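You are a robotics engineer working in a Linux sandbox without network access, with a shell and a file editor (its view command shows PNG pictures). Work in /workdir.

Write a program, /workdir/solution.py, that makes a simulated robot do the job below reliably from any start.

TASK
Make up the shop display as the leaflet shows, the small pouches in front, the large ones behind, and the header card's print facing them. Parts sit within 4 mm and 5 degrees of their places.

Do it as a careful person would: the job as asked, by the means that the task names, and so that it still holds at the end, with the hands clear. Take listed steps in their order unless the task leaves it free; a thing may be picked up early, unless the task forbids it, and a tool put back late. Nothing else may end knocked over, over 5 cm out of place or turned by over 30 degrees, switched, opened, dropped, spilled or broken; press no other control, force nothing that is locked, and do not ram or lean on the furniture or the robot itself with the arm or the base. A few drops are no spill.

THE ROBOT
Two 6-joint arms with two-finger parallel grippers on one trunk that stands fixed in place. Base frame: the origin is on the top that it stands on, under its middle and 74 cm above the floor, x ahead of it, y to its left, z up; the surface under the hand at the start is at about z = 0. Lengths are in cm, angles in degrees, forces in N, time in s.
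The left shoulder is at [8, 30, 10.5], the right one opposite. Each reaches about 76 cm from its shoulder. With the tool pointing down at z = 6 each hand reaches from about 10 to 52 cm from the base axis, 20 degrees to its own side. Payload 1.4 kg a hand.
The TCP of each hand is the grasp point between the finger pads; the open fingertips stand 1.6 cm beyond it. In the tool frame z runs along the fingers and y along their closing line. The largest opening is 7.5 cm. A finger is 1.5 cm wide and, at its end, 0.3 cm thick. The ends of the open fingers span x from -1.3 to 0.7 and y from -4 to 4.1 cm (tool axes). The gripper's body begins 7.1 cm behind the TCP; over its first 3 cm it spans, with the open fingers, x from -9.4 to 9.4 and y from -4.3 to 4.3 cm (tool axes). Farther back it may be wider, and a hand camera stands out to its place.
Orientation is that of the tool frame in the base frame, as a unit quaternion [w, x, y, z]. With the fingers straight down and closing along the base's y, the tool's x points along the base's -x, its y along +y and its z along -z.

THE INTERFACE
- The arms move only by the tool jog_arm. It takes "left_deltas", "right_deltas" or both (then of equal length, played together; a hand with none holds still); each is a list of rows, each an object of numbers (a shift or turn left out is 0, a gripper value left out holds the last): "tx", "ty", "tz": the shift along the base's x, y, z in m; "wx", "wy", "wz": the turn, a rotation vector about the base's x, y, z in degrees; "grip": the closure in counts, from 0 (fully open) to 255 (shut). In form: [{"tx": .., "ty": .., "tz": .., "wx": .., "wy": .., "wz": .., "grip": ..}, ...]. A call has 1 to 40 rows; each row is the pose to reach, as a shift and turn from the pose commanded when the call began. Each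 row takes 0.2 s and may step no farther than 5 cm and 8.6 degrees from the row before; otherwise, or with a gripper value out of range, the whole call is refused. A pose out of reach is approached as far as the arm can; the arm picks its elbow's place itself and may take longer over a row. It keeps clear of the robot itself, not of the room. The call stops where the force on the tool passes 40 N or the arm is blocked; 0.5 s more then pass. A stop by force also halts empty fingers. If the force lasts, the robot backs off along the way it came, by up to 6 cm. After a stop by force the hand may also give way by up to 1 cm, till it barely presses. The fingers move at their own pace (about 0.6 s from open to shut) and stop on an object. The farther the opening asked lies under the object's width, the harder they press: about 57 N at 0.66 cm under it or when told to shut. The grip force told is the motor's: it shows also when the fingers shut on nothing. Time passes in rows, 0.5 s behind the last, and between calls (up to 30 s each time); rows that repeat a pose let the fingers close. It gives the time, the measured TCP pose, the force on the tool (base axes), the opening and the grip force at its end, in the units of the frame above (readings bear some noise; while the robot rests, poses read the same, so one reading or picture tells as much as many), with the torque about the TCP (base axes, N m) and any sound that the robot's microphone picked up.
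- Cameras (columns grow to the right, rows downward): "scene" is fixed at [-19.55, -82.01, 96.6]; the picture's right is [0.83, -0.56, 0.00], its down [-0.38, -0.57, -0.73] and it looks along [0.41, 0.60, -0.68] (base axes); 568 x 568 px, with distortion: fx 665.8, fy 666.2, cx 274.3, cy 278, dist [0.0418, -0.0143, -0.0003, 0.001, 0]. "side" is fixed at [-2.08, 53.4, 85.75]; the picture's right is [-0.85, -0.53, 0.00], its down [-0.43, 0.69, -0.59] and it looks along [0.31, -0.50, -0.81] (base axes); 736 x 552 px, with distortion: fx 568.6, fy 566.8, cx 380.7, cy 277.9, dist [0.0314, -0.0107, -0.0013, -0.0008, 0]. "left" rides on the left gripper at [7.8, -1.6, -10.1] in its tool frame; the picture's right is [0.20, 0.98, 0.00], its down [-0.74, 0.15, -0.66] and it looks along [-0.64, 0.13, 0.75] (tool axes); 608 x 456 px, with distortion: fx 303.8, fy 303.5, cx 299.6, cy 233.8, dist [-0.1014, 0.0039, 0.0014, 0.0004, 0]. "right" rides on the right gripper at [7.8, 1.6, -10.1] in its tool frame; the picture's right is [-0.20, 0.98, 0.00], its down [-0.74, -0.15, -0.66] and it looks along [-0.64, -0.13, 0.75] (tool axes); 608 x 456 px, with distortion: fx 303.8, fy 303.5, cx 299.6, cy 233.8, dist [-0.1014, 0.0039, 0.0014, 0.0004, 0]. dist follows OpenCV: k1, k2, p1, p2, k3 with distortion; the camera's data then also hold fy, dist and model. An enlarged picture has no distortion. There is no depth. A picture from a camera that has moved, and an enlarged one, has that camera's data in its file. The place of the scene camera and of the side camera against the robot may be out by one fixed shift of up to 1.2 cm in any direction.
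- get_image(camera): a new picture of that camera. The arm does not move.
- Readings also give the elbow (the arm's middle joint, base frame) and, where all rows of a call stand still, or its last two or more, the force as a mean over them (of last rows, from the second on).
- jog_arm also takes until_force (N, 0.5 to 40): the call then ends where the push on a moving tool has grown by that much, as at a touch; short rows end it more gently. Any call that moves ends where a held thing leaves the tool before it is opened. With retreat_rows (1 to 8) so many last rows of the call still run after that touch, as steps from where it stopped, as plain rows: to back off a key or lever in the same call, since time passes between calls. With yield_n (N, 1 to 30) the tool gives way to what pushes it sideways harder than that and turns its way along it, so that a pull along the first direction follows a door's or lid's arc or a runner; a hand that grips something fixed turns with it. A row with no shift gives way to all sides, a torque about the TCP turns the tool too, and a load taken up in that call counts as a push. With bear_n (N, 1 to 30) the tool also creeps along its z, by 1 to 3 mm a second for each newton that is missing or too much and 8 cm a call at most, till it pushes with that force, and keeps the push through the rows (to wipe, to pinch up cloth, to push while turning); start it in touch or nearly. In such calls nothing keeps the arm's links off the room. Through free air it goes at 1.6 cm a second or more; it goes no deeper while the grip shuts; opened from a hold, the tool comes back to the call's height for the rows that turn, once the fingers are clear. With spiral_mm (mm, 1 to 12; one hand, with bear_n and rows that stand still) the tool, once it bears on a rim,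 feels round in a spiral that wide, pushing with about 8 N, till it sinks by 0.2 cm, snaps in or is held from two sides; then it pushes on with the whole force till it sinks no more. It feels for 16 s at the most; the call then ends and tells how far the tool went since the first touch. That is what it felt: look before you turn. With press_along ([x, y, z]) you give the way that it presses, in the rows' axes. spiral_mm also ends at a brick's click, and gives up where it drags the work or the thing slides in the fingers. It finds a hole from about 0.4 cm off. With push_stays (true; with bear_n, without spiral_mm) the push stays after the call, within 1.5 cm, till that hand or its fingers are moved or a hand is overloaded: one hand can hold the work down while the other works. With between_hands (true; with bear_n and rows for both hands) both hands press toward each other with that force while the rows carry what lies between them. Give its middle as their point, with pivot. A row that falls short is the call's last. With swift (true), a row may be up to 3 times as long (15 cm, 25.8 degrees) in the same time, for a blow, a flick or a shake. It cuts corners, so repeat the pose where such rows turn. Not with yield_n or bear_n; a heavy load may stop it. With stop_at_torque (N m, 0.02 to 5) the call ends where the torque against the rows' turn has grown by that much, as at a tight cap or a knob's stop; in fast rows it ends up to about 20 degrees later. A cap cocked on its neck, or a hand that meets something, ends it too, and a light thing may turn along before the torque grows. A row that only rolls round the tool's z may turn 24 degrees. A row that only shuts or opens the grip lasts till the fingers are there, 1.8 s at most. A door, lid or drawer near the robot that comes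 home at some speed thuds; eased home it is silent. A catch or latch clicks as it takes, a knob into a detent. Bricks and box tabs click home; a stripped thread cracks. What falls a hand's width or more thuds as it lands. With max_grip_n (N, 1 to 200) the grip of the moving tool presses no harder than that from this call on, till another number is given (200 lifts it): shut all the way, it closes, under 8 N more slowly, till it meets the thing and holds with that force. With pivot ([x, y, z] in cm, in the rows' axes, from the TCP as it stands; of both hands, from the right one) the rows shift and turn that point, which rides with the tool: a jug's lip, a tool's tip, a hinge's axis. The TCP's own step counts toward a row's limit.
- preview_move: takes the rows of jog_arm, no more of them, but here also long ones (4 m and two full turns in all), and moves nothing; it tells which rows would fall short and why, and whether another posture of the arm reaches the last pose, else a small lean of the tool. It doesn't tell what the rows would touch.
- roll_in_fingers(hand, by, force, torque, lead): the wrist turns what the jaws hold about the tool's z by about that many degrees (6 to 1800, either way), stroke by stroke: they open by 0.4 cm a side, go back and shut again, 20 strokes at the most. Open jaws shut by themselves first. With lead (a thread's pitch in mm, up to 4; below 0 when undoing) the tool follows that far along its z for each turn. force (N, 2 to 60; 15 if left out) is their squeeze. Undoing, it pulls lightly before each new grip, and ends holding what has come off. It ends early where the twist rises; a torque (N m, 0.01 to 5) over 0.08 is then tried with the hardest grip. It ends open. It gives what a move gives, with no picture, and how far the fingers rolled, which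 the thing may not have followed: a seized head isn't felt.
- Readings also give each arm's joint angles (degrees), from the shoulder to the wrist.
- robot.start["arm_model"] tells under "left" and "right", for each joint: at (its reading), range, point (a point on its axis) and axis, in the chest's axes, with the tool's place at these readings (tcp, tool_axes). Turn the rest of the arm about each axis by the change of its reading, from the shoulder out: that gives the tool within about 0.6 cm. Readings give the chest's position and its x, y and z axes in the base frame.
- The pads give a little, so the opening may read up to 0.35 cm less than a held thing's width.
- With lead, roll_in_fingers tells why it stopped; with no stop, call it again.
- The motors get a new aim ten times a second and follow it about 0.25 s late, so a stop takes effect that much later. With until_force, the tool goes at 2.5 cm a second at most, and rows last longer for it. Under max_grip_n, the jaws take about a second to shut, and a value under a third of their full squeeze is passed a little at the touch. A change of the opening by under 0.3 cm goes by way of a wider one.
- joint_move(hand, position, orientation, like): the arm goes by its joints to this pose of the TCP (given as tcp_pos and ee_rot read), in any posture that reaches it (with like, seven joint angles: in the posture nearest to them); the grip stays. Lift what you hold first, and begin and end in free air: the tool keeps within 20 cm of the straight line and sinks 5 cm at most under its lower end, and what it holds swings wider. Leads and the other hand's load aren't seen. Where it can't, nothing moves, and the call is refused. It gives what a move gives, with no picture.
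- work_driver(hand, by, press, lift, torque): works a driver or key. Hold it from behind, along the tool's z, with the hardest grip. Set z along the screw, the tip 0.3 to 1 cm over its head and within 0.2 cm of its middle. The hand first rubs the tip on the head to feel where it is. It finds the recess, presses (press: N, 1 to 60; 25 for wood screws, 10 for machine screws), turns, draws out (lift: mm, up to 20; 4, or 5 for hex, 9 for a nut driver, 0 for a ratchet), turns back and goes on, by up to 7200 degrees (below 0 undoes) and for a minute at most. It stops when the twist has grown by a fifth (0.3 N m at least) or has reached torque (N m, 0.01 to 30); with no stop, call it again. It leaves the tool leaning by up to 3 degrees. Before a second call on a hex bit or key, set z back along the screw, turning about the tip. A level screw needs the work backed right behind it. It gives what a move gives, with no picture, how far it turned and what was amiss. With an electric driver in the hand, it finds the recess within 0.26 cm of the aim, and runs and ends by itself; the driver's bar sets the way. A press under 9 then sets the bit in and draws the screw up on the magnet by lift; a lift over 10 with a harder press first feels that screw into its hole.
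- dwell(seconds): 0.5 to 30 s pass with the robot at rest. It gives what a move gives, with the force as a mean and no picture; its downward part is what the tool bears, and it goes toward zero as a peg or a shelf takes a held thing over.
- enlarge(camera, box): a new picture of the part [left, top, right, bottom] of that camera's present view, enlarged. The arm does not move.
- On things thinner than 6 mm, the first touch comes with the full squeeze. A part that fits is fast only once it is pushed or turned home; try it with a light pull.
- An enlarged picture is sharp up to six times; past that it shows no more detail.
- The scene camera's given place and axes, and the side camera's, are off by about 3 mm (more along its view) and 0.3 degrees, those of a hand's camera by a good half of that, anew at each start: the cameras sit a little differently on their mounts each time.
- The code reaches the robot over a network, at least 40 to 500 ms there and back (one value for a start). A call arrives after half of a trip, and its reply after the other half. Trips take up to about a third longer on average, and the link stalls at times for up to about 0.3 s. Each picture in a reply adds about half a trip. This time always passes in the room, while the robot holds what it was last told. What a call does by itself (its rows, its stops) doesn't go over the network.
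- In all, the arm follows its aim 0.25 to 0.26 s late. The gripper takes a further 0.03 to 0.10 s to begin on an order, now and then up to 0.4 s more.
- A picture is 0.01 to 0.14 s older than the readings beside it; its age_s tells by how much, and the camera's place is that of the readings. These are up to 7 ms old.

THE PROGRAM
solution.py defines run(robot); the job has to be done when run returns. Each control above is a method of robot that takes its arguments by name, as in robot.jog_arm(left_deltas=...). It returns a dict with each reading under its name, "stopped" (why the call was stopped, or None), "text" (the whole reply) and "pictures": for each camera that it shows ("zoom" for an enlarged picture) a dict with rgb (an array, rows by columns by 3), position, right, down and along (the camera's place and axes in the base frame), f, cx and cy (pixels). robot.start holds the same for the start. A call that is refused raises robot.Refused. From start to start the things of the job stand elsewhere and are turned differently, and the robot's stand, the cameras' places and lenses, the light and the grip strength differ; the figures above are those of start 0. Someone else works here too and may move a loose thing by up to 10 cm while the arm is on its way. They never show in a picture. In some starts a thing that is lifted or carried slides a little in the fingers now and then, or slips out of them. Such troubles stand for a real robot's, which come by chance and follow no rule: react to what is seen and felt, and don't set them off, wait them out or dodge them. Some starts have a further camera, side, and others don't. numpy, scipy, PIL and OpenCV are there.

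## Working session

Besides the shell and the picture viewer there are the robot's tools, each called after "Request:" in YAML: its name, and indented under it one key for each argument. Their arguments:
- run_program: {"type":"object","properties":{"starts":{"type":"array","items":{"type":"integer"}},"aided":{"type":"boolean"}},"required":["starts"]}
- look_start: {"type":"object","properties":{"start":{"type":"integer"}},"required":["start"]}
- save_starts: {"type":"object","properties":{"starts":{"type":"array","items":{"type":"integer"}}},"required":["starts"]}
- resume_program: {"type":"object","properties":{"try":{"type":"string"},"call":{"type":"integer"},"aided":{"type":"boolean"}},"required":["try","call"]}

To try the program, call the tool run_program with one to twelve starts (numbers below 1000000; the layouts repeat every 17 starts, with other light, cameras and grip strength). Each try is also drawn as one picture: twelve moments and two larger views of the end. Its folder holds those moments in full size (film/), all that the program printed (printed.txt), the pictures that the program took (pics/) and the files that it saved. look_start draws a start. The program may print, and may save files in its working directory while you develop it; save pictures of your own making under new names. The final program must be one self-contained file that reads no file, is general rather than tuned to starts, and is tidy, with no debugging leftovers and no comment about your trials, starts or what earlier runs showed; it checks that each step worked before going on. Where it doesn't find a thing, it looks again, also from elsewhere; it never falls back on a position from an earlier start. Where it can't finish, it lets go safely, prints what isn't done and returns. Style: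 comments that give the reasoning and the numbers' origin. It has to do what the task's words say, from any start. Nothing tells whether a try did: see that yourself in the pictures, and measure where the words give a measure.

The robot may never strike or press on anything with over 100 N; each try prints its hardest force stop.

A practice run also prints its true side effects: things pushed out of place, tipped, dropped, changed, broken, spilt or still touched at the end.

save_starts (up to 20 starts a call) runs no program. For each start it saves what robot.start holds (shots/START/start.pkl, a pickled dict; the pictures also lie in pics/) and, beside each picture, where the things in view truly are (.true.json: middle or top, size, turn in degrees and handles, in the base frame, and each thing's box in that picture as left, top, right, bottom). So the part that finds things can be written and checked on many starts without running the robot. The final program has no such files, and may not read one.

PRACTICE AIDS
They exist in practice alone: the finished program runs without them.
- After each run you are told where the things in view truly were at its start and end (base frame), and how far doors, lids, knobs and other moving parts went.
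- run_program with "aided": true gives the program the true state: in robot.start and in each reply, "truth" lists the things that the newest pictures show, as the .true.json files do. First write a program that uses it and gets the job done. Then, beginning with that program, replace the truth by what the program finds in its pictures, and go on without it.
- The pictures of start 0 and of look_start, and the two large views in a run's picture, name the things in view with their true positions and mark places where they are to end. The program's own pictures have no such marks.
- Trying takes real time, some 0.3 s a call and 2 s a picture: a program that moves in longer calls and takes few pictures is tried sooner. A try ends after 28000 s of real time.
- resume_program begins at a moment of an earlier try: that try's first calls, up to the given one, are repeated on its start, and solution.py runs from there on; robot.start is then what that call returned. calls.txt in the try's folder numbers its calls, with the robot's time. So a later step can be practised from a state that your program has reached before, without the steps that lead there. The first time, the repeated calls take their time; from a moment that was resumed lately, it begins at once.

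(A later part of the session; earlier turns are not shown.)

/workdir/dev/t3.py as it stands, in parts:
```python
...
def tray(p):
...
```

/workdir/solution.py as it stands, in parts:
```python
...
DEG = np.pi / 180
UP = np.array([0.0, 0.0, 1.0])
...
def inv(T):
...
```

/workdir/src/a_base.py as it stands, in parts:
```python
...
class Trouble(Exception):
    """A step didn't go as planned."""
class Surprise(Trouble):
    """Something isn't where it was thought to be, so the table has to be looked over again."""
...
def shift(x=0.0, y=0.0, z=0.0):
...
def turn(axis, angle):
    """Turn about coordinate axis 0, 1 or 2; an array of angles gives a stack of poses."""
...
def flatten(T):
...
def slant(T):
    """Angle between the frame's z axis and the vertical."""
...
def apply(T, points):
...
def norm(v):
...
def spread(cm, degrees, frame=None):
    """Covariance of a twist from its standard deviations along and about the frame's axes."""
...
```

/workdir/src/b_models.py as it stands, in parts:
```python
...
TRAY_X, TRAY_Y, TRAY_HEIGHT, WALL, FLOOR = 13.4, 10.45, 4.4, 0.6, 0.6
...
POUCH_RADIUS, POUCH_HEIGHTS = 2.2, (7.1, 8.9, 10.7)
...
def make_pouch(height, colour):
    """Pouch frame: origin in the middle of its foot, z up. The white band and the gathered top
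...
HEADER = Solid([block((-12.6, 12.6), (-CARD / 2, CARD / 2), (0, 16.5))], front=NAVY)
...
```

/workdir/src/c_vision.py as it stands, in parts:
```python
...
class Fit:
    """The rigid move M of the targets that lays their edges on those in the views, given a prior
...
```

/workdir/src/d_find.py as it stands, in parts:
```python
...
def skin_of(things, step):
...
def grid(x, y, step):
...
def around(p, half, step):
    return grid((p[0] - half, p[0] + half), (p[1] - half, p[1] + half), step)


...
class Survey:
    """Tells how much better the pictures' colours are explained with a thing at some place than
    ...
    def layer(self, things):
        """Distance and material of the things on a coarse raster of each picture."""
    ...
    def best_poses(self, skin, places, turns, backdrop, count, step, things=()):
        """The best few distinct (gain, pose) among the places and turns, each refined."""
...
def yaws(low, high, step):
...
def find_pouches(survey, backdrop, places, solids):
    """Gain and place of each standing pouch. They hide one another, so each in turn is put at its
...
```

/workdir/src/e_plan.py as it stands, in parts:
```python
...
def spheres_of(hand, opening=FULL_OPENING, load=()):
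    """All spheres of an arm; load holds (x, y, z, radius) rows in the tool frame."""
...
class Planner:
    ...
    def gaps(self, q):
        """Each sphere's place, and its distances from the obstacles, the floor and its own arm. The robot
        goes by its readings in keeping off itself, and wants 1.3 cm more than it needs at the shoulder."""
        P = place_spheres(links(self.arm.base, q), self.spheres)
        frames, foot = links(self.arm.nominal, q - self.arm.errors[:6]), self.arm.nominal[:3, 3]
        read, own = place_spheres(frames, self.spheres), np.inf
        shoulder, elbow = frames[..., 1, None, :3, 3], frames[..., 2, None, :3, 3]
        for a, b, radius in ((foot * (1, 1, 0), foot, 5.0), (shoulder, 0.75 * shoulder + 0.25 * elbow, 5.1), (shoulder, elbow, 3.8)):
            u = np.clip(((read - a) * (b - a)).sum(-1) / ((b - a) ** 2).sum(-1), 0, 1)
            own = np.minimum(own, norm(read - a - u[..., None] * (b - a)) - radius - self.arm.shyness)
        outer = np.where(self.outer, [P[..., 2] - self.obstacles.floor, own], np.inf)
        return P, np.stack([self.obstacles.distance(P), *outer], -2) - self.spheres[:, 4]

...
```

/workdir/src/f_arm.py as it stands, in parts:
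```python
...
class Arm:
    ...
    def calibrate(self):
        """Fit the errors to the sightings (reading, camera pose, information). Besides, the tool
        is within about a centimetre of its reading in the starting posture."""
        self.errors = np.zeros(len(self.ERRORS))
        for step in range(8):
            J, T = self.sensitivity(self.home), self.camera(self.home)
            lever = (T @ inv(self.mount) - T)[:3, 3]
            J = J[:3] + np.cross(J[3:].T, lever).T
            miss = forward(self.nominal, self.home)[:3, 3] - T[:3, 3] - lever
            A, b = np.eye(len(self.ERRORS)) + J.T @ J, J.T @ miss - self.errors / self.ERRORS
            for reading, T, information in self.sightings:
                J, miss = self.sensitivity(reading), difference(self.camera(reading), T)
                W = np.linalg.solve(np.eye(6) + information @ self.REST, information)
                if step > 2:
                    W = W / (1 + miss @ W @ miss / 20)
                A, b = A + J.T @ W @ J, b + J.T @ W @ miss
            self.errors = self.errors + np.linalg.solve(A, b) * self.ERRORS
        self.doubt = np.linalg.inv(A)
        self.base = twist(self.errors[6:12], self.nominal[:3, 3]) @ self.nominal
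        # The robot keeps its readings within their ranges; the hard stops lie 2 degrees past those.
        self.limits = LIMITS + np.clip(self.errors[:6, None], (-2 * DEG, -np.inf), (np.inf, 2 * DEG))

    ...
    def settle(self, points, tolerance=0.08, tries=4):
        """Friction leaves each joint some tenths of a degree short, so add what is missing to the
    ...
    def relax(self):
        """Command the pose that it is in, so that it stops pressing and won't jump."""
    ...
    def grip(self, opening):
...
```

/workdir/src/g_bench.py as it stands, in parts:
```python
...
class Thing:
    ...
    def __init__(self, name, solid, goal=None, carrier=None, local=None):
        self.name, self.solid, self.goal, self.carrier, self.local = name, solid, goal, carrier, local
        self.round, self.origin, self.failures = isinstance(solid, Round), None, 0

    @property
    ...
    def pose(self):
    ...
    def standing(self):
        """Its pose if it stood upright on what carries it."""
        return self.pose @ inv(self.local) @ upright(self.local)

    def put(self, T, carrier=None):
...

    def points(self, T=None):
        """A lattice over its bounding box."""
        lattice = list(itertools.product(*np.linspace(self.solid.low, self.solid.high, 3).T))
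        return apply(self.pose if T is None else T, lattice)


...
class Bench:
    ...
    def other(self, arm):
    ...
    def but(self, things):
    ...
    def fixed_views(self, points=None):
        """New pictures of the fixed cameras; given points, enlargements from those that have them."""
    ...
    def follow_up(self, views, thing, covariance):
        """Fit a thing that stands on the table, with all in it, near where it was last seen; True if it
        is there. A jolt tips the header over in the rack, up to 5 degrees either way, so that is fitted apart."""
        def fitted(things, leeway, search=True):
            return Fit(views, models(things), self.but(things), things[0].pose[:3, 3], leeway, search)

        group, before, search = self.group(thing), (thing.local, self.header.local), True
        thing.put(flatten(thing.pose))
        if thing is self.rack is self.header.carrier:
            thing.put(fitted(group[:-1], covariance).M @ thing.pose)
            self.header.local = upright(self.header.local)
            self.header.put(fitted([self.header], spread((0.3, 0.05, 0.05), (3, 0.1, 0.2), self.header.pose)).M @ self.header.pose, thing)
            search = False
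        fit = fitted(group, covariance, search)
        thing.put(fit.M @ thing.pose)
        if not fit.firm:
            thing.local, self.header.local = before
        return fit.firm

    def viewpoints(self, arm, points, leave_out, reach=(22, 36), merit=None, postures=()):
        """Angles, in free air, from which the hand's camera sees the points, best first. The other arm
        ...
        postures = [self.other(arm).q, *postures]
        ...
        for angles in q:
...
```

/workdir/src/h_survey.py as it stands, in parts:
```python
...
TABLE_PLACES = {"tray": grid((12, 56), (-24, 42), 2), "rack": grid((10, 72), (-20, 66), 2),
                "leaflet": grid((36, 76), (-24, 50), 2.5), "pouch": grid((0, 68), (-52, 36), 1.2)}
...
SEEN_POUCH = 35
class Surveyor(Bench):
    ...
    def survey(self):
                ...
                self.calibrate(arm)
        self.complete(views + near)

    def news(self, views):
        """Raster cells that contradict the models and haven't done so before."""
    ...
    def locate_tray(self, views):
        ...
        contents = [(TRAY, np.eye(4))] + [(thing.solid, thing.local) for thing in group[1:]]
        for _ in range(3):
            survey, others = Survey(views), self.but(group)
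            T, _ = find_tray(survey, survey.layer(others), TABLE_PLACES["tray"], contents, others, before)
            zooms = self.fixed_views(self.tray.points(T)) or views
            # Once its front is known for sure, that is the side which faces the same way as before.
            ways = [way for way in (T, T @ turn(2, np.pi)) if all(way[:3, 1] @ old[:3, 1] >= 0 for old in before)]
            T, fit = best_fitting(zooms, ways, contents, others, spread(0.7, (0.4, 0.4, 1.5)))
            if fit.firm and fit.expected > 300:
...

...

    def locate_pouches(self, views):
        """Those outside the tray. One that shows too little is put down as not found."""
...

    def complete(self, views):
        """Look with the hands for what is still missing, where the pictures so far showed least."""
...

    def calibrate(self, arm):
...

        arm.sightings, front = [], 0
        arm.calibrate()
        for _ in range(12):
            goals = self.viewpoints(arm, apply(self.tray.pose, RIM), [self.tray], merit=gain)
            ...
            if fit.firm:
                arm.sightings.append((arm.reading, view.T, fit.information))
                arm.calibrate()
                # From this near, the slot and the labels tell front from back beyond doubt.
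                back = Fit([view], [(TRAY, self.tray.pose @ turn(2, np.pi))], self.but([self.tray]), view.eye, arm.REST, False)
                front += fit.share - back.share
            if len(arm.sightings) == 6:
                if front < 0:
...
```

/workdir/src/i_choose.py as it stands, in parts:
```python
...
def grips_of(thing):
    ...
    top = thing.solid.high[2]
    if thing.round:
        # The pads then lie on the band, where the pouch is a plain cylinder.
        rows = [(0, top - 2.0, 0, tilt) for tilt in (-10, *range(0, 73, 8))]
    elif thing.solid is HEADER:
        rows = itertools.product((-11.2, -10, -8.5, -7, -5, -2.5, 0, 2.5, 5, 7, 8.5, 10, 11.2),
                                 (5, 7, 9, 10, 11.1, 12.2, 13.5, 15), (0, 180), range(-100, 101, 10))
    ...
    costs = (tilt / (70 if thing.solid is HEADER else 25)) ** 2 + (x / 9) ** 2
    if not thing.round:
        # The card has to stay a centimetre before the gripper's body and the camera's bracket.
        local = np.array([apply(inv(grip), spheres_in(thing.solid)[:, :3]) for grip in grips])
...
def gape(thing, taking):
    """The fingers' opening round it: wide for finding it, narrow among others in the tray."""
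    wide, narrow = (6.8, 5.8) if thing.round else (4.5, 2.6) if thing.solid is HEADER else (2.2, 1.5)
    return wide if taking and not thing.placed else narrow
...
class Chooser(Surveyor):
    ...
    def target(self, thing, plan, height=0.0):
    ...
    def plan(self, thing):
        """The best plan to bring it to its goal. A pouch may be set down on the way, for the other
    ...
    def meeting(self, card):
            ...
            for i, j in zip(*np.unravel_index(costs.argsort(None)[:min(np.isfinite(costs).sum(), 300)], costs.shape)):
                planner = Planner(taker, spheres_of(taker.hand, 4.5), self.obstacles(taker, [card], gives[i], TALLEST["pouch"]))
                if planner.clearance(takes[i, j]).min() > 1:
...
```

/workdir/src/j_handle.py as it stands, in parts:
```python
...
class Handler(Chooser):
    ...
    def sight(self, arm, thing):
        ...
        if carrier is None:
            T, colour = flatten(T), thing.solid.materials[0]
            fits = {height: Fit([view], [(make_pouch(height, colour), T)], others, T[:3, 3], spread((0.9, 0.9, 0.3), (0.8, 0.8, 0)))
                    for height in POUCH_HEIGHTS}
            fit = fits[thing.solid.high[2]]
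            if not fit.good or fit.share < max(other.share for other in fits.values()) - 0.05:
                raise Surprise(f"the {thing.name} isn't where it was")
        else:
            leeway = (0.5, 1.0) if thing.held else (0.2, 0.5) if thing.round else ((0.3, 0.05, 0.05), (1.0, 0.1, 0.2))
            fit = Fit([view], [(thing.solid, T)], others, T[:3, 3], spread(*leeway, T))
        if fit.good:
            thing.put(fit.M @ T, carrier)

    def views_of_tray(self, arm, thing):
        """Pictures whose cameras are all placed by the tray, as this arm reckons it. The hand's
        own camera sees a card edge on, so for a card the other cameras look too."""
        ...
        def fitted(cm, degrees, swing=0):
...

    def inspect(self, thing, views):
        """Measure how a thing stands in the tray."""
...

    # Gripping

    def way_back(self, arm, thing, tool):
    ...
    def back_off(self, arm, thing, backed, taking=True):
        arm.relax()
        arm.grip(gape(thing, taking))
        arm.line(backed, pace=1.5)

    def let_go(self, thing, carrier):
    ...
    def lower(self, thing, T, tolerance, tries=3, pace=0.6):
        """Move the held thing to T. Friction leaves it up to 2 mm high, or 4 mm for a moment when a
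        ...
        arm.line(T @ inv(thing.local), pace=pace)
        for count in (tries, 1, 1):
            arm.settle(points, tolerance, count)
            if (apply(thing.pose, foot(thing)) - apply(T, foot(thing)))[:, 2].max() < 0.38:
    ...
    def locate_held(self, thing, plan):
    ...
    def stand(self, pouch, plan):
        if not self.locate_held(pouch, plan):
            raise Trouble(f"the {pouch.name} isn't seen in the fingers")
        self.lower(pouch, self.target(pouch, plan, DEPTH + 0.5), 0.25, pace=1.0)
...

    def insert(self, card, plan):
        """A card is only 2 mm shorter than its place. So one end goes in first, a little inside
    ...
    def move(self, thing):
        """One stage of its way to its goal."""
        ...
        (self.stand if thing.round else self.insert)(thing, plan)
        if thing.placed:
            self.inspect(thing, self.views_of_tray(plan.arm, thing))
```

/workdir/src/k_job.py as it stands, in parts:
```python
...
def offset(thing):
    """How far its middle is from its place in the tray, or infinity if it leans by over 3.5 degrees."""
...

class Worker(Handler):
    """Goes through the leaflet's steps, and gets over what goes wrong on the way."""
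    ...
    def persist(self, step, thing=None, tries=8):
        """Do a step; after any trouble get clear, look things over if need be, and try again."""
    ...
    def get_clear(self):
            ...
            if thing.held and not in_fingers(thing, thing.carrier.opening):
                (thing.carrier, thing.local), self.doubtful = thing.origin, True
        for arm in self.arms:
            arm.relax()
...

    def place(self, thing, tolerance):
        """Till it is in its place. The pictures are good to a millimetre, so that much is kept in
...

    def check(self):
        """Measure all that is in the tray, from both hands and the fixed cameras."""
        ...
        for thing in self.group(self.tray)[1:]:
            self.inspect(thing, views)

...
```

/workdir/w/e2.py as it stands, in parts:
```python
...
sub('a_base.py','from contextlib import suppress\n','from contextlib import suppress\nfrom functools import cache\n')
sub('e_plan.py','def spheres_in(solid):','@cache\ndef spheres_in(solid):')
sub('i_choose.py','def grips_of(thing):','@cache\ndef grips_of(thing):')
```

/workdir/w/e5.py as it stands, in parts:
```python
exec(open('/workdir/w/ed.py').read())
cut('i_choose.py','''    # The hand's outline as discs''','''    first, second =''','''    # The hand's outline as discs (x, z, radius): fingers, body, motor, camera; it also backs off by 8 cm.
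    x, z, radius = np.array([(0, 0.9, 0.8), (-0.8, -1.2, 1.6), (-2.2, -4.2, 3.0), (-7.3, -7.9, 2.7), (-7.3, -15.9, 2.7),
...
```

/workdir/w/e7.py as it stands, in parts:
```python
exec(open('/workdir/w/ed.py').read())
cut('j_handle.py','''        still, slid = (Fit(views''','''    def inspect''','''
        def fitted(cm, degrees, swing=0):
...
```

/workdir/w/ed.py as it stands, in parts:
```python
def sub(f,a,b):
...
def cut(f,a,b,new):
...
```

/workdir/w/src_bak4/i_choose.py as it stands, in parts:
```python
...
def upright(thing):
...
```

View /workdir/w/o.png

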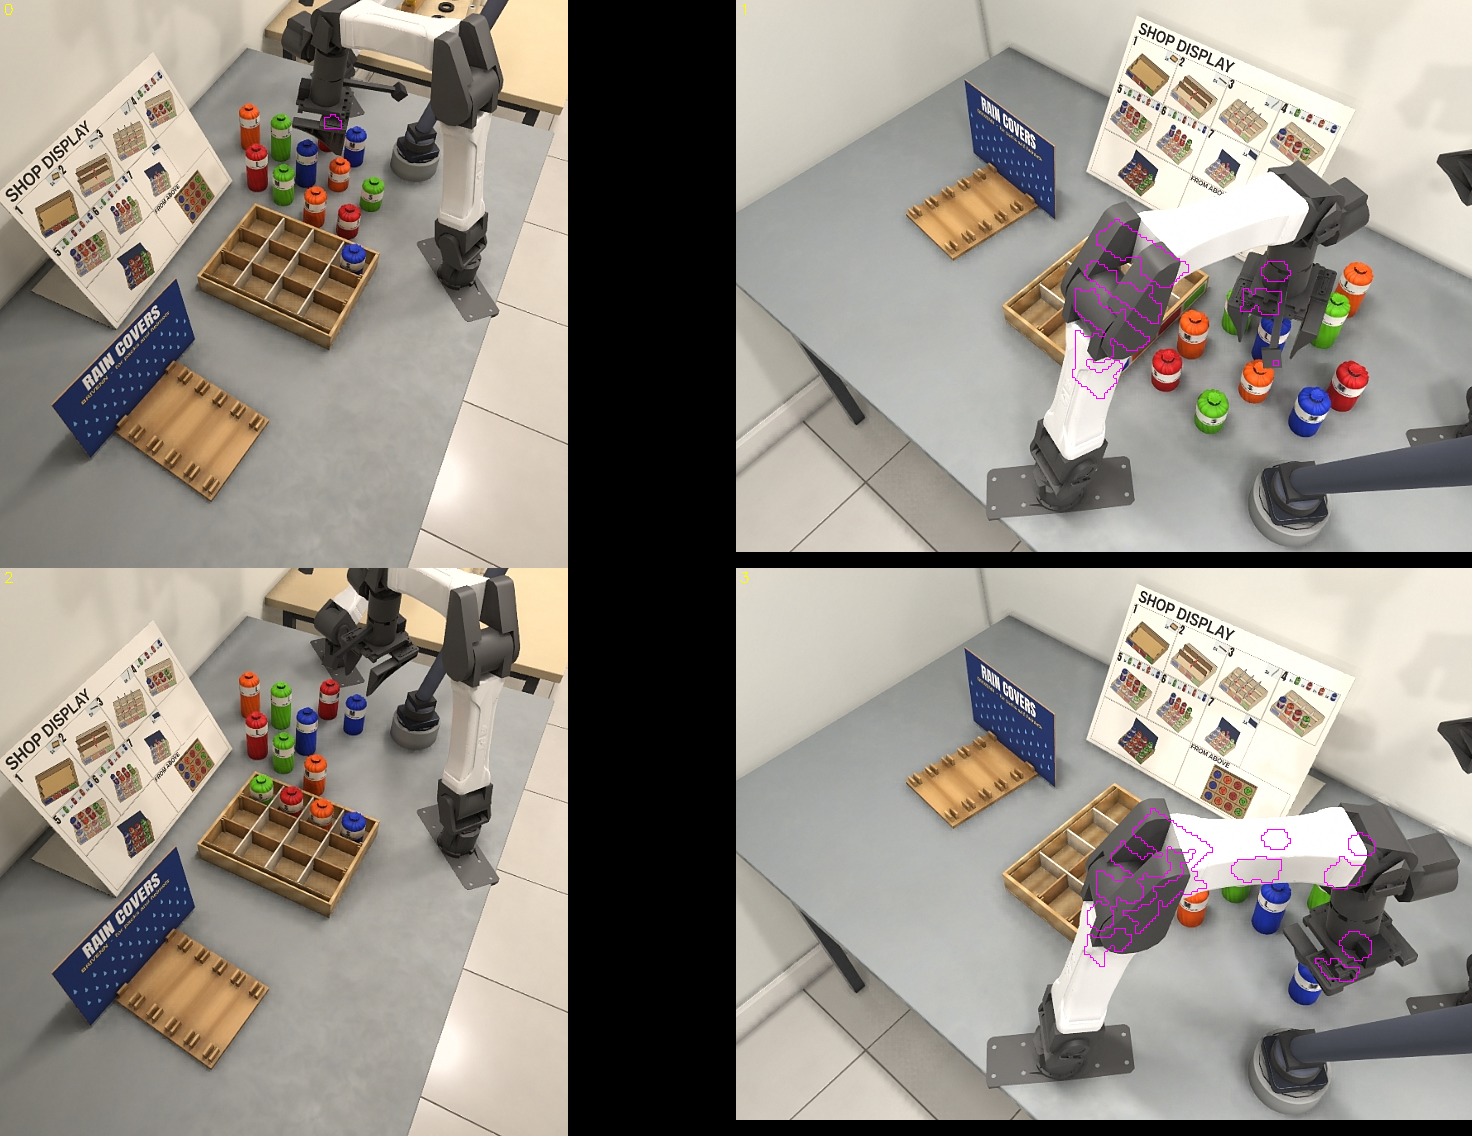

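```bash
cd /workdir && cat > w/e6.py <<'E'
exec(open('/workdir/w/ed.py').read())
# 1 calibration
sub('h_survey.py','''        arm.sightings, front = [], 0
        arm.calibrate()
        for _ in range(12):''','''        arm.sightings, front, count = [], 0, 0
        arm.calibrate()
        for _ in range(14):''')
sub('h_survey.py','''                arm.sightings.append((arm.reading, view.T, fit.information))
                arm.calibrate()
''','''                # The first sighting needs a wide search and may be a degree out, so it is dropped later.
                arm.sightings, count = arm.sightings[count == 3:] + [(arm.reading, view.T, fit.information)], count + 1
                arm.calibrate()
''')
sub('h_survey.py','if len(arm.sightings) == 6:','if len(arm.sightings) == 7:')
sub('f_arm.py','W = W / (1 + miss @ W @ miss / 20)','W = W / (1 + miss @ W @ miss / 8)')
# 2 sight
cut('j_handle.py','''            T, colour = flatten(T)''','''        else:
            leeway =''','''            T, colour = flatten(T), thing.solid.materials[0]
            # At full stretch the arm's model can be out by a centimetre.
            for leeway in ((0.9, 0.9, 0.35), (1.3, 1.3, 0.9)):
                fits = {height: Fit([view], [(make_pouch(height, colour), T)], others, T[:3, 3], spread(leeway, (0.8, 0.8, 0)))
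                        for height in POUCH_HEIGHTS}
                fit = fits[thing.solid.high[2]]
                if fit.share > 0.7:
                    break
            if not fit.good or fit.share < max(other.share for other in fits.values()) - 0.08:
                raise Surprise(f"the {thing.name} isn't where it was")
''')
# 3 header lean
sub('g_bench.py','''        group, before, search =''','''        def leaning(degrees):
            self.header.local = upright(self.header.local) @ turn(0, degrees * DEG)
            fit = fitted([self.header], spread((0.3, 0.05, 0.05), (1.8, 0.1, 0.2), self.header.pose))
            return fit.share, fit.M @ self.header.pose

        group, before, search =''')
cut('g_bench.py','''            self.header.local = upright(self.header.local)
            self.header.put(fitted''','''            search = False''','''            self.header.put(max(map(leaning, (-4.5, 0, 4.5)), key=lambda result: result[0])[1], thing)
''')
# 4 lower
sub('j_handle.py','''        for count in (tries, 1, 1):
            arm.settle(points, tolerance, count)''','''        for limits in ((tolerance, tries), (0.15, 1), (0.15, 1)):
            arm.settle(points, *limits)''')
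# 5 gape
sub('i_choose.py','(4.5, 2.6) if thing.solid is HEADER','(6.4, 2.6) if thing.solid is HEADER')
sub('i_choose.py','spheres_of(taker.hand, 4.5)','spheres_of(taker.hand, gape(card, True))')
# 6 back off
sub('j_handle.py','''        arm.relax()
        arm.grip(gape(thing, taking))
''','''        """Fingers that have shut on nothing stay shut, as they might push something over in opening."""
        arm.relax()
        if arm.opening > 0.08:
            arm.grip(gape(thing, taking))
''')
# 7 trunk
sub('e_plan.py','''        for a, b, radius in ((foot * (1, 1, 0), foot, 5.0), (shoulder,''','''        for a, b, radius in ((0 * UP, 7 * UP, 5.7), (foot * (1, 1, 0), foot, 5.0),
                             (shoulder,''')
# 8 stand
cut('j_handle.py','''        self.locate_held(pouch, plan)
        self.lower(pouch, self.target(pouch, plan, 0.45)''','''    def insert(''','''        # Every move takes up the gears' play anew, by a millimetre, and on the floor the pouch could no
        # longer be shifted. So it is looked at again after each, and left to slide down the last 1.5 mm.
        for height in (0.3, 0.15, 0.15, 0.15, None):
            self.locate_held(pouch, plan)
            miss = (pouch.pose - self.target(pouch, plan))[:3, 3]
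            if height is None or norm(miss[:2]) < 0.11 and miss[2] < 0.35:
                break
            self.lower(pouch, self.target(pouch, plan, height), 0.07, 4)
        plan.arm.grip(gape(pouch, False))
        pouch.put(shift(z=-miss[2]) @ pouch.pose, plan.arm)
        self.let_go(pouch, self.tray if plan.place is None else None)

''')
E
python w/e6.py; grep -n "def work" -A14 src/k_job.py
```

```text
78:    def work(self):
79-        self.get_ready()
80-        # The header would be in the way of putting a pouch right, so there is a check before it too.
81-        for steps in (self.order[:-1], self.order):
82-            for tolerance in (0.25, 0.32, 0.32):
83-                due = [thing for thing in steps if offset(thing) >= 0.32]
84-                if not due:
85-                    break
86-                for thing in due:
87-                    self.place(thing, tolerance)
88-                self.persist(self.check, tries=3)
89-
90-    def let_go_safely(self):
91-        """What is still in a hand goes back down where it came from."""
92-        with suppress(*FAULTS):
```

```bash
cd /workdir && cat dev/sl.py | head -30; for r in $(ls runs | grep -E '02[02]_'); do echo -n "$r: "; grep MEASURED runs/$r/log.txt | python -c "
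import sys,re
for l in sys.stdin:
    m=re.search(r'^\[(\d+).*MEASURED (.*) (True|False) \[(.*)\]',l); v=list(map(float,m[4].split()))
    if m[3]=='False' or (('pouch' in m[2] and (max(map(abs,v[:3]))>.45 or abs(v[4])>2.5)) or abs(v[4])>2.0 or abs(v[2])>.6): print(m[1],m[2][:9],m[3][0],v[0],v[2],v[4],end=' | ')
"; echo; done
```

```text
# large shifts found by measure (slides)
import sys,re,glob
for d in sys.argv[1:]:
    out=[]; L=[l for l in open(d+'/log.txt') if 'measure<' in l]
    for a,b in zip(L[::2],L[1::2]):
        sa,sb=(float(re.search(r'share=([\d.]+)',l)[1]) for l in (a,b)); l=b if sb>sa+.04 else a
        x=[float(v) for v in re.search(r'x=\[(.*?)\]',l)[1].split()]
        if sum(v*v for v in x[:3])**.5>.35 or sum(v*v for v in x[3:])**.5>2.2 or max(sa,sb)<.5: out.append(l.split()[0][1:]+' '+l.split('<')[2].split(' views')[0].split(' ',1)[1]+f' {max(sa,sb)} '+' '.join(f'{v:.1f}' for v in x))
    print(d[5:],len(L)//2,' | '.join(out))
020_start100: 
020_start101: 
020_start102: 
020_start103: 
020_start104: 
020_start105: 
020_start106: 
020_start107: 
020_start108: 
020_start109: 
020_start110: 
020_start111: 
022_start105: 63 long divi T 0.18 0.26 -4.73 | 
022_start112: 
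022_start113: 66 long divi T 0.16 0.16 4.85 | 
022_start114: 678 large ora T 0.0 -0.56 -0.41 | 704 large red T 0.16 -0.59 -0.45 | 
022_start115: 344 small blu T -0.21 -0.52 0.76 | 452 medium bl T 0.37 0.13 3.0 | 748 large gre T -0.05 -0.11 -3.33 | 772 large gre T 0.19 0.68 -0.24 | 
022_start116: 335 small blu T 0.1 -0.92 0.98 | 363 small ora T 0.39 -0.79 1.29 | 388 small red T -0.05 -0.62 1.12 | 433 small gre T 0.11 -0.74 -0.39 | 581 medium or T 0.24 -0.7 0.29 | 707 medium re T 0.08 -0.58 -0.88 | 734 medium gr T 0.09 -0.71 1.22 | 761 large blu T 0.2 -0.8 -0.69 | 841 large ora T 0.18 -0.51 -0.67 | 867 large red T 0.21 -0.8 -0.98 | 892 large gre T 0.07 -1.05 0.94 | 896 large gre T 0.12 -0.37 -2.3 | 
022_start118: 502 small gre T 0.1 -0.5 0.14 | 
022_start121: 
022_start122: 659 large ora T -0.15 0.09 -2.48 | 
022_start123: 368 small blu T 0.21 -0.53 -0.57 | 470 medium bl T 0.22 -0.49 -0.43 | 
022_start126: 698 large ora T 0.48 0.27 -0.29 | 851 header ca T -0.69 0.36 -3.17 | 
022_start127: 81 long divi F 0.0 -0.0 0.0 | 
```

```bash
cd /workdir && cat > w/e7.py <<'E'
exec(open('/workdir/w/ed.py').read())
# stand
cut('j_handle.py','''        for height in (0.3, 0.15''','''    def insert(''','''        for attempt in range(5):
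            self.locate_held(pouch, plan)
            miss = (pouch.pose - self.target(pouch, plan))[:3, 3]
            if attempt == 4 or norm(miss[:2]) < 0.11 and miss[2] < 0.35:
                break
            self.lower(pouch, self.target(pouch, plan, 0.15), 0.07, 4)
        plan.arm.grip(gape(pouch, False))
        self.let_go(pouch, self.tray if plan.place is None else None)

''')
sub('j_handle.py','''        if thing.placed:
            self.inspect(''','''        if thing.placed:
            thing.settings += 1
            self.inspect(''')
# things
sub('g_bench.py','''        self.round, self.origin, self.failures = isinstance(solid, Round), None, 0
''','''        self.round, self.origin, self.dropped = isinstance(solid, Round), None, False
        self.failures = self.settings = 0
''')
sub('g_bench.py','''        """Its pose if it stood upright on what carries it."""
        return self.pose @ inv(self.local) @ upright(self.local)
''','''        """The pose to grip it in: the fingers set a card upright as they shut."""
        return self.pose if self.round else self.pose @ inv(self.local) @ upright(self.local)
''')
sub('g_bench.py','''    def points(self, T=None):''','''    def lose(self):
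        """It isn't where it should be. A pouch is then searched for everywhere; a card is taken to be
        where it came from, unless it is seen to have dropped into its slot."""
        (self.carrier, self.local), self.dropped = (None, None) if self.round else self.origin, True

    def points(self, T=None):''')
sub('k_job.py','''                (thing.carrier, thing.local), self.doubtful = thing.origin, True
''','''                thing.lose()
                self.doubtful = True
''')
# inspect moves to the bench, as the survey uses it too
s=open('/workdir/src/j_handle.py').read(); i=s.index('    def inspect(self'); j=s.index('    # Gripping'); open('/workdir/src/j_handle.py','w').write(s[:i]+s[j:])
sub('g_bench.py','''    def viewpoints(self''','''    def inspect(self, thing, views, doubt=1):
        """Measure how a thing stands in the tray; False if it plainly doesn't."""
        T, others = thing.pose, self.but([thing])
        if thing.round:
            T = self.tray.pose @ shift(*thing.local[:2, 3], FLOOR)
            leeways = ((0.25, 0.25, 0.03), (0.2, 0.2, 0)), (0.7, (8, 8, 0))
        else:
            leeways = ((0.12, 0.04, 0.05), (1.0, 0.1, 0.05)), ((0.2, 0.2, 0.8), (2, 2, 0.5))
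        seated, loose = (Fit(views, [(thing.solid, T)], others, T[:3, 3], spread(*leeway, T) * doubt ** 2) for leeway in leeways)
        fit = loose if loose.share > seated.share + 0.15 else seated
        if fit.good:
            thing.put(fit.M @ T, self.tray)
        return fit.good or doubt == 1 and (fit.expected <= 40 or fit.share >= 0.4)

    def viewpoints(self''')
sub('j_handle.py','''    # Gripping
''','''    def confirm(self, thing, views):
        if not self.inspect(thing, views):
            if thing.round:
                thing.lose()
            raise Surprise(f"the {thing.name} isn't where it was set down")

    # Gripping
''')
sub('j_handle.py','self.inspect(thing, self.views_of_tray(plan.arm, thing))','self.confirm(thing, self.views_of_tray(plan.arm, thing))')
sub('k_job.py','self.inspect(thing, views)','self.confirm(thing, views)')
# sight
cut('j_handle.py','''            T, colour = flatten(T)''','''                fit = fits[''','''            fallen, colour = slant(T) > 20 * DEG, thing.solid.materials[0]
            T = T if fallen else flatten(T)
            # At full stretch the arm's model can be out by a centimetre.
            for leeway in ((0.9, 0.9, 0.35), (1.3, 1.3, 0.9)):
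                prior = spread(leeway, 0) + spread(0, np.multiply((1, 1, 0), 10 if fallen else 0.8), T)
                fits = {height: Fit([view], [(make_pouch(height, colour), T)], others, apply(T, 4 * UP), prior)
                        for height in POUCH_HEIGHTS}
''')
sub('j_handle.py','''        if fit.good:
            thing.put(fit.M @ T, carrier)
''','''        if fit.good:
            thing.put(fit.M @ T, carrier)
        elif thing.round:
            self.confirm(thing, [view])
''')
sub('i_choose.py','for tilt in (-10, *range(0, 73, 8))]','for tilt in (*range(-74, -9, 8), *range(0, 73, 8))]')
sub('i_choose.py','''    if not thing.round:
        # The card has''','''    if thing.round:
        # Tilted back, the fingers hide the pouch from the camera; that is only for one that has fallen over.
        costs += 5 * (tilt < -10)
    else:
        # The card has''')
sub('d_find.py','''    return grid((p[0] - half, p[0] + half), (p[1] - half, p[1] + half), step)''','''    return p + grid((-half, half), (-half, half), step)''')
# survey
cut('h_survey.py','    def locate_pouches(','    def complete(','''    def over_tray(self, points):
        return (np.abs(apply(inv(self.tray.pose), points)[..., :2]) < (TRAY_X, TRAY_Y)).all(-1)

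    def locate_pouches(self, views):
        """Those that aren't known to be in the tray. One that shows too little is put down as not found."""
        loose, survey = [pouch for pouch in self.pouches if pouch.carrier is None], Survey(views)
        places = TABLE_PLACES["pouch"] + np.outer(self.over_tray(TABLE_PLACES["pouch"]), FLOOR * UP)
        found = find_pouches(survey, survey.layer(self.but(loose)), places, [pouch.solid for pouch in loose])
        for pouch, (gain, place) in zip(loose, found):
            pouch.local = shift(*place) if gain > SEEN_POUCH else None
        # After a drop, that pouch or one that it hit may lie on its side, on the table or across the dividers.
        for pouch, (gain, place) in zip(loose, found):
            if pouch.failures > 1 or any(thing.dropped for thing in self.things):
                lying = shift(-pouch.solid.high[2] / 2, 0, POUCH_RADIUS) @ turn(1, np.pi / 2)
                places = around(place * (1, 1, 0), 9, 1.5)
                places = np.vstack([places[~self.over_tray(places)], places[self.over_tray(places)] + TRAY_HEIGHT * UP])
                better, T = survey.best_poses(skin_of([(pouch.solid, lying)], 1.3), places, yaws(0, 360, 15),
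                                              survey.layer(self.but([pouch])), 3, 1.5)[0]
                if better > max(1.15 * gain, SEEN_POUCH):
                    pouch.local = T @ lying

    def locate_dropped(self):
        """What slips out over the tray may well come to stand in it."""
        for thing in self.cards + self.pouches:
            if thing.round:
                likely = thing.carrier is None and thing.known and slant(thing.pose) < DEG and self.over_tray(thing.pose[:3, 3])
            else:
                likely = thing.dropped and not thing.held
            if likely:
                before = thing.carrier, thing.local
                thing.put(thing.pose if thing.round else self.tray.pose @ thing.goal, self.tray)
                if not self.inspect(thing, self.fixed_views(thing.points()), 2):
                    thing.carrier, thing.local = before

''')
sub('h_survey.py','''        self.complete(views + near)
''','''        self.complete(views + near)
        self.locate_dropped()
''')
# tolerances
cut('k_job.py','class Worker(','class Worker(','''def misplaced(thing, grace=0.0):
    """The pictures are good to 0.6 mm, so a good part of the 4 mm is kept in hand; less each time that a
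    pouch has been set down. A card that is home in its slot can't be out by more than 3.6 mm."""
    return offset(thing) > min(0.37, 0.2 + 0.03 * thing.settings + grace if thing.round else 1)


''')
cut('k_job.py','    def place(self','    def check(','''    def place(self, thing):
        def step():
            for _ in range(6):
                if not misplaced(thing):
                    return
                if not thing.known:
                    raise Surprise(f"the {thing.name} can't be found")
                self.move(thing)
            raise Trouble(f"the {thing.name} doesn't get to its place")

        self.persist(step, thing)

''')
cut('k_job.py','''            for tolerance in (0.25''','''                self.persist(self.check''','''            for _ in range(3):
                due = [thing for thing in steps if misplaced(thing, 0.05)]
                if not due:
                    break
                for thing in due:
                    self.place(thing)
''')
E
python w/e7.py; sed -n 1,20p src/k_job.py; cat exp/restore.py; cat dev/dry2.py | head -80
```

```text
# --------------------------------------------------------------------------------- the job

def offset(thing):
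    """How far its middle is from its place in the tray, or infinity if it leans by over 3.5 degrees."""
    if not thing.placed or slant(thing.local) > 3.5 * DEG:
        return np.inf
    middle = UP * thing.solid.high[2] / 2
    return norm(apply(thing.local, middle) - apply(thing.goal, middle))


def misplaced(thing, grace=0.0):
    """The pictures are good to 0.6 mm, so a good part of the 4 mm is kept in hand; less each time that a
    pouch has been set down. A card that is home in its slot can't be out by more than 3.6 mm."""
    return offset(thing) > min(0.37, 0.2 + 0.03 * thing.settings + grace if thing.round else 1)


class Worker(Handler):
    """Goes through the leaflet's steps, and gets over what goes wrong on the way."""

    def __init__(self, robot):
def restore(B, d):
    deref = lambda c: None if c is None else B.arms[c == 'right'] if isinstance(c, str) else B.things[c]
    for t, (c, T, o, rest) in zip(B.things, d['things']):
        t.carrier, t.local, t.origin = deref(c), T, o and (deref(o[0]), o[1]); t.__dict__.update(rest)
    for k, (T, c) in d['lenses'].items(): B.lenses[k].T, B.lenses[k].clutter = T, c
    for a, v in zip(B.arms, d['arms']): a.__dict__.update(v)
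    RNG.bit_generator.state = d['rng']; B.doubtful = d['doubtful']
# logic test: kinematic fake robot, perfect vision.  python dev/dry2.py starts...
exec(open('/workdir/dev/g1.py').read().split("if __name__")[0])
import traceback
VERB=os.environ.get('V')
class Robot:
    class Refused(Exception): pass
    def __init__(s,n):
        s.start=pickle.load(open(f'/workdir/shots/{n}/start.pkl','rb')); s.T={h:rT(s.start,h) for h in ARM_BASE}; s.op={h:7.5 for h in ARM_BASE}
        s.mount={h:inv(s.T[h])@picture_pose(s.start['pictures'][h]) for h in ARM_BASE}; s.calls=s.rows=s.pics=0; s.width=0
    def reply(s):
        r=dict(stopped=None,text='')
        for h,T in s.T.items(): r[h+'_tcp_pos']=T[:3,3]; r[h+'_ee_rot']=np.roll(Rotation.from_matrix(T[:3,:3]).as_quat(),1); r[h+'_opening']=s.op[h]; r[h+'_joint angles']=[0]*7
        return r
    def jog_arm(s,**k):
        s.calls+=1; h='left' if 'left_deltas' in k else 'right'; rows=k[h+'_deltas']; T0=s.T[h]; prev=T0; s.rows+=len(rows); assert 1<=len(rows)<=40
        for r in rows:
            d=np.array([r[a] for a in ('tx','ty','tz','wx','wy','wz')])*np.repeat((100,DEG),3); T=twist(d,T0[:3,3])@T0; e=difference(prev,T)
            assert norm(e[:3])<=5 and norm(e[3:])<=8.6*DEG,e
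            q=inverse(ARM_BASE[h],T); assert ((q>LIMITS[:,0]-1e-6)&(q<LIMITS[:,1]+1e-6)).all(),q
            prev=T
            if 'grip' in r: s.op[h]=7.5*(1-r['grip']/255) if r['grip']<255 else s.width
        s.T[h]=prev; return s.reply()
    def get_image(s,camera):
        s.pics+=1; p=dict(s.start['pictures'][camera])
        if camera in s.T: T=s.T[camera]@s.mount[camera]; p.update(position=T[:3,3],right=T[:3,0],down=T[:3,1],along=T[:3,2])
        return dict(pictures={camera:p})
    def enlarge(s,camera,box): return dict(pictures={'zoom':s.get_image(camera)['pictures'][camera]})
def fit_init(s,views,targets,others,centre,covariance,search=True):
    s.M=np.eye(4); s.share=s.worst=.9; s.x=np.zeros(6); s.count=s.expected=500; s.covariance=covariance; s.information=np.linalg.inv(spread(.03,.1))
def dry(n):
    H=setup(n); R=Robot(n); W=Worker(R); out=[]
    real=Fit.__init__; Fit.__init__=fit_init
    W.leaflet.local=H.leaflet.local
    def loc(v): 
        if W.tray.local is None:
            for a,b in zip(W.things,H.things): a.local=b.local
    W.locate_leaflet=W.locate_rack=W.locate_pouches=lambda v:0; W.locate_tray=loc; W.news=lambda v:0
    def close_on(arm,thing,tool): R.width=4.2 if thing.round else .2; Handler.close_on(W,arm,thing,tool)
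    W.close_on=close_on
    def plan(th):
        p=Chooser.plan(W,th); tilt=np.arctan2(abs(p.grip[0,2]),-p.grip[2,2])/DEG
        out.append(f'{p.arm.hand[0].upper()}{tilt:.0f}:{p.cost:.1f}'+('>' if p.place is not None else '~' if p.after is None else '')+(f'({p.grip[0,3]:.0f},{p.grip[2,3]:.0f})' if th.solid is HEADER else ''))
        if VERB: print(th.name,out[-1],flush=True)
        return p
    W.plan=plan; t=time.time(); globals()['W']=W
    try: W.work()
    except Exception: traceback.print_exc()
    Fit.__init__=real
    print(n,' '.join(out),f'calls {R.calls} rows {R.rows} pics {R.pics} {time.time()-t:.0f}s',[t.name for t in W.order if offset(t)>.4],flush=True)
if __name__=='__main__':
    for n in map(int,sys.argv[1:]): dry(n)
```

```bash
cd /workdir && ls && wc -l src/*.py
```

```text
build.py
dev
exp
pics
runs
shots
solution.py
src
start0
w
   192 src/a_base.py
   216 src/b_models.py
   243 src/c_vision.py
   249 src/d_find.py
   145 src/e_plan.py
   195 src/f_arm.py
   255 src/g_bench.py
   185 src/h_survey.py
   204 src/i_choose.py
   288 src/j_handle.py
   124 src/k_job.py
  2296 total
```

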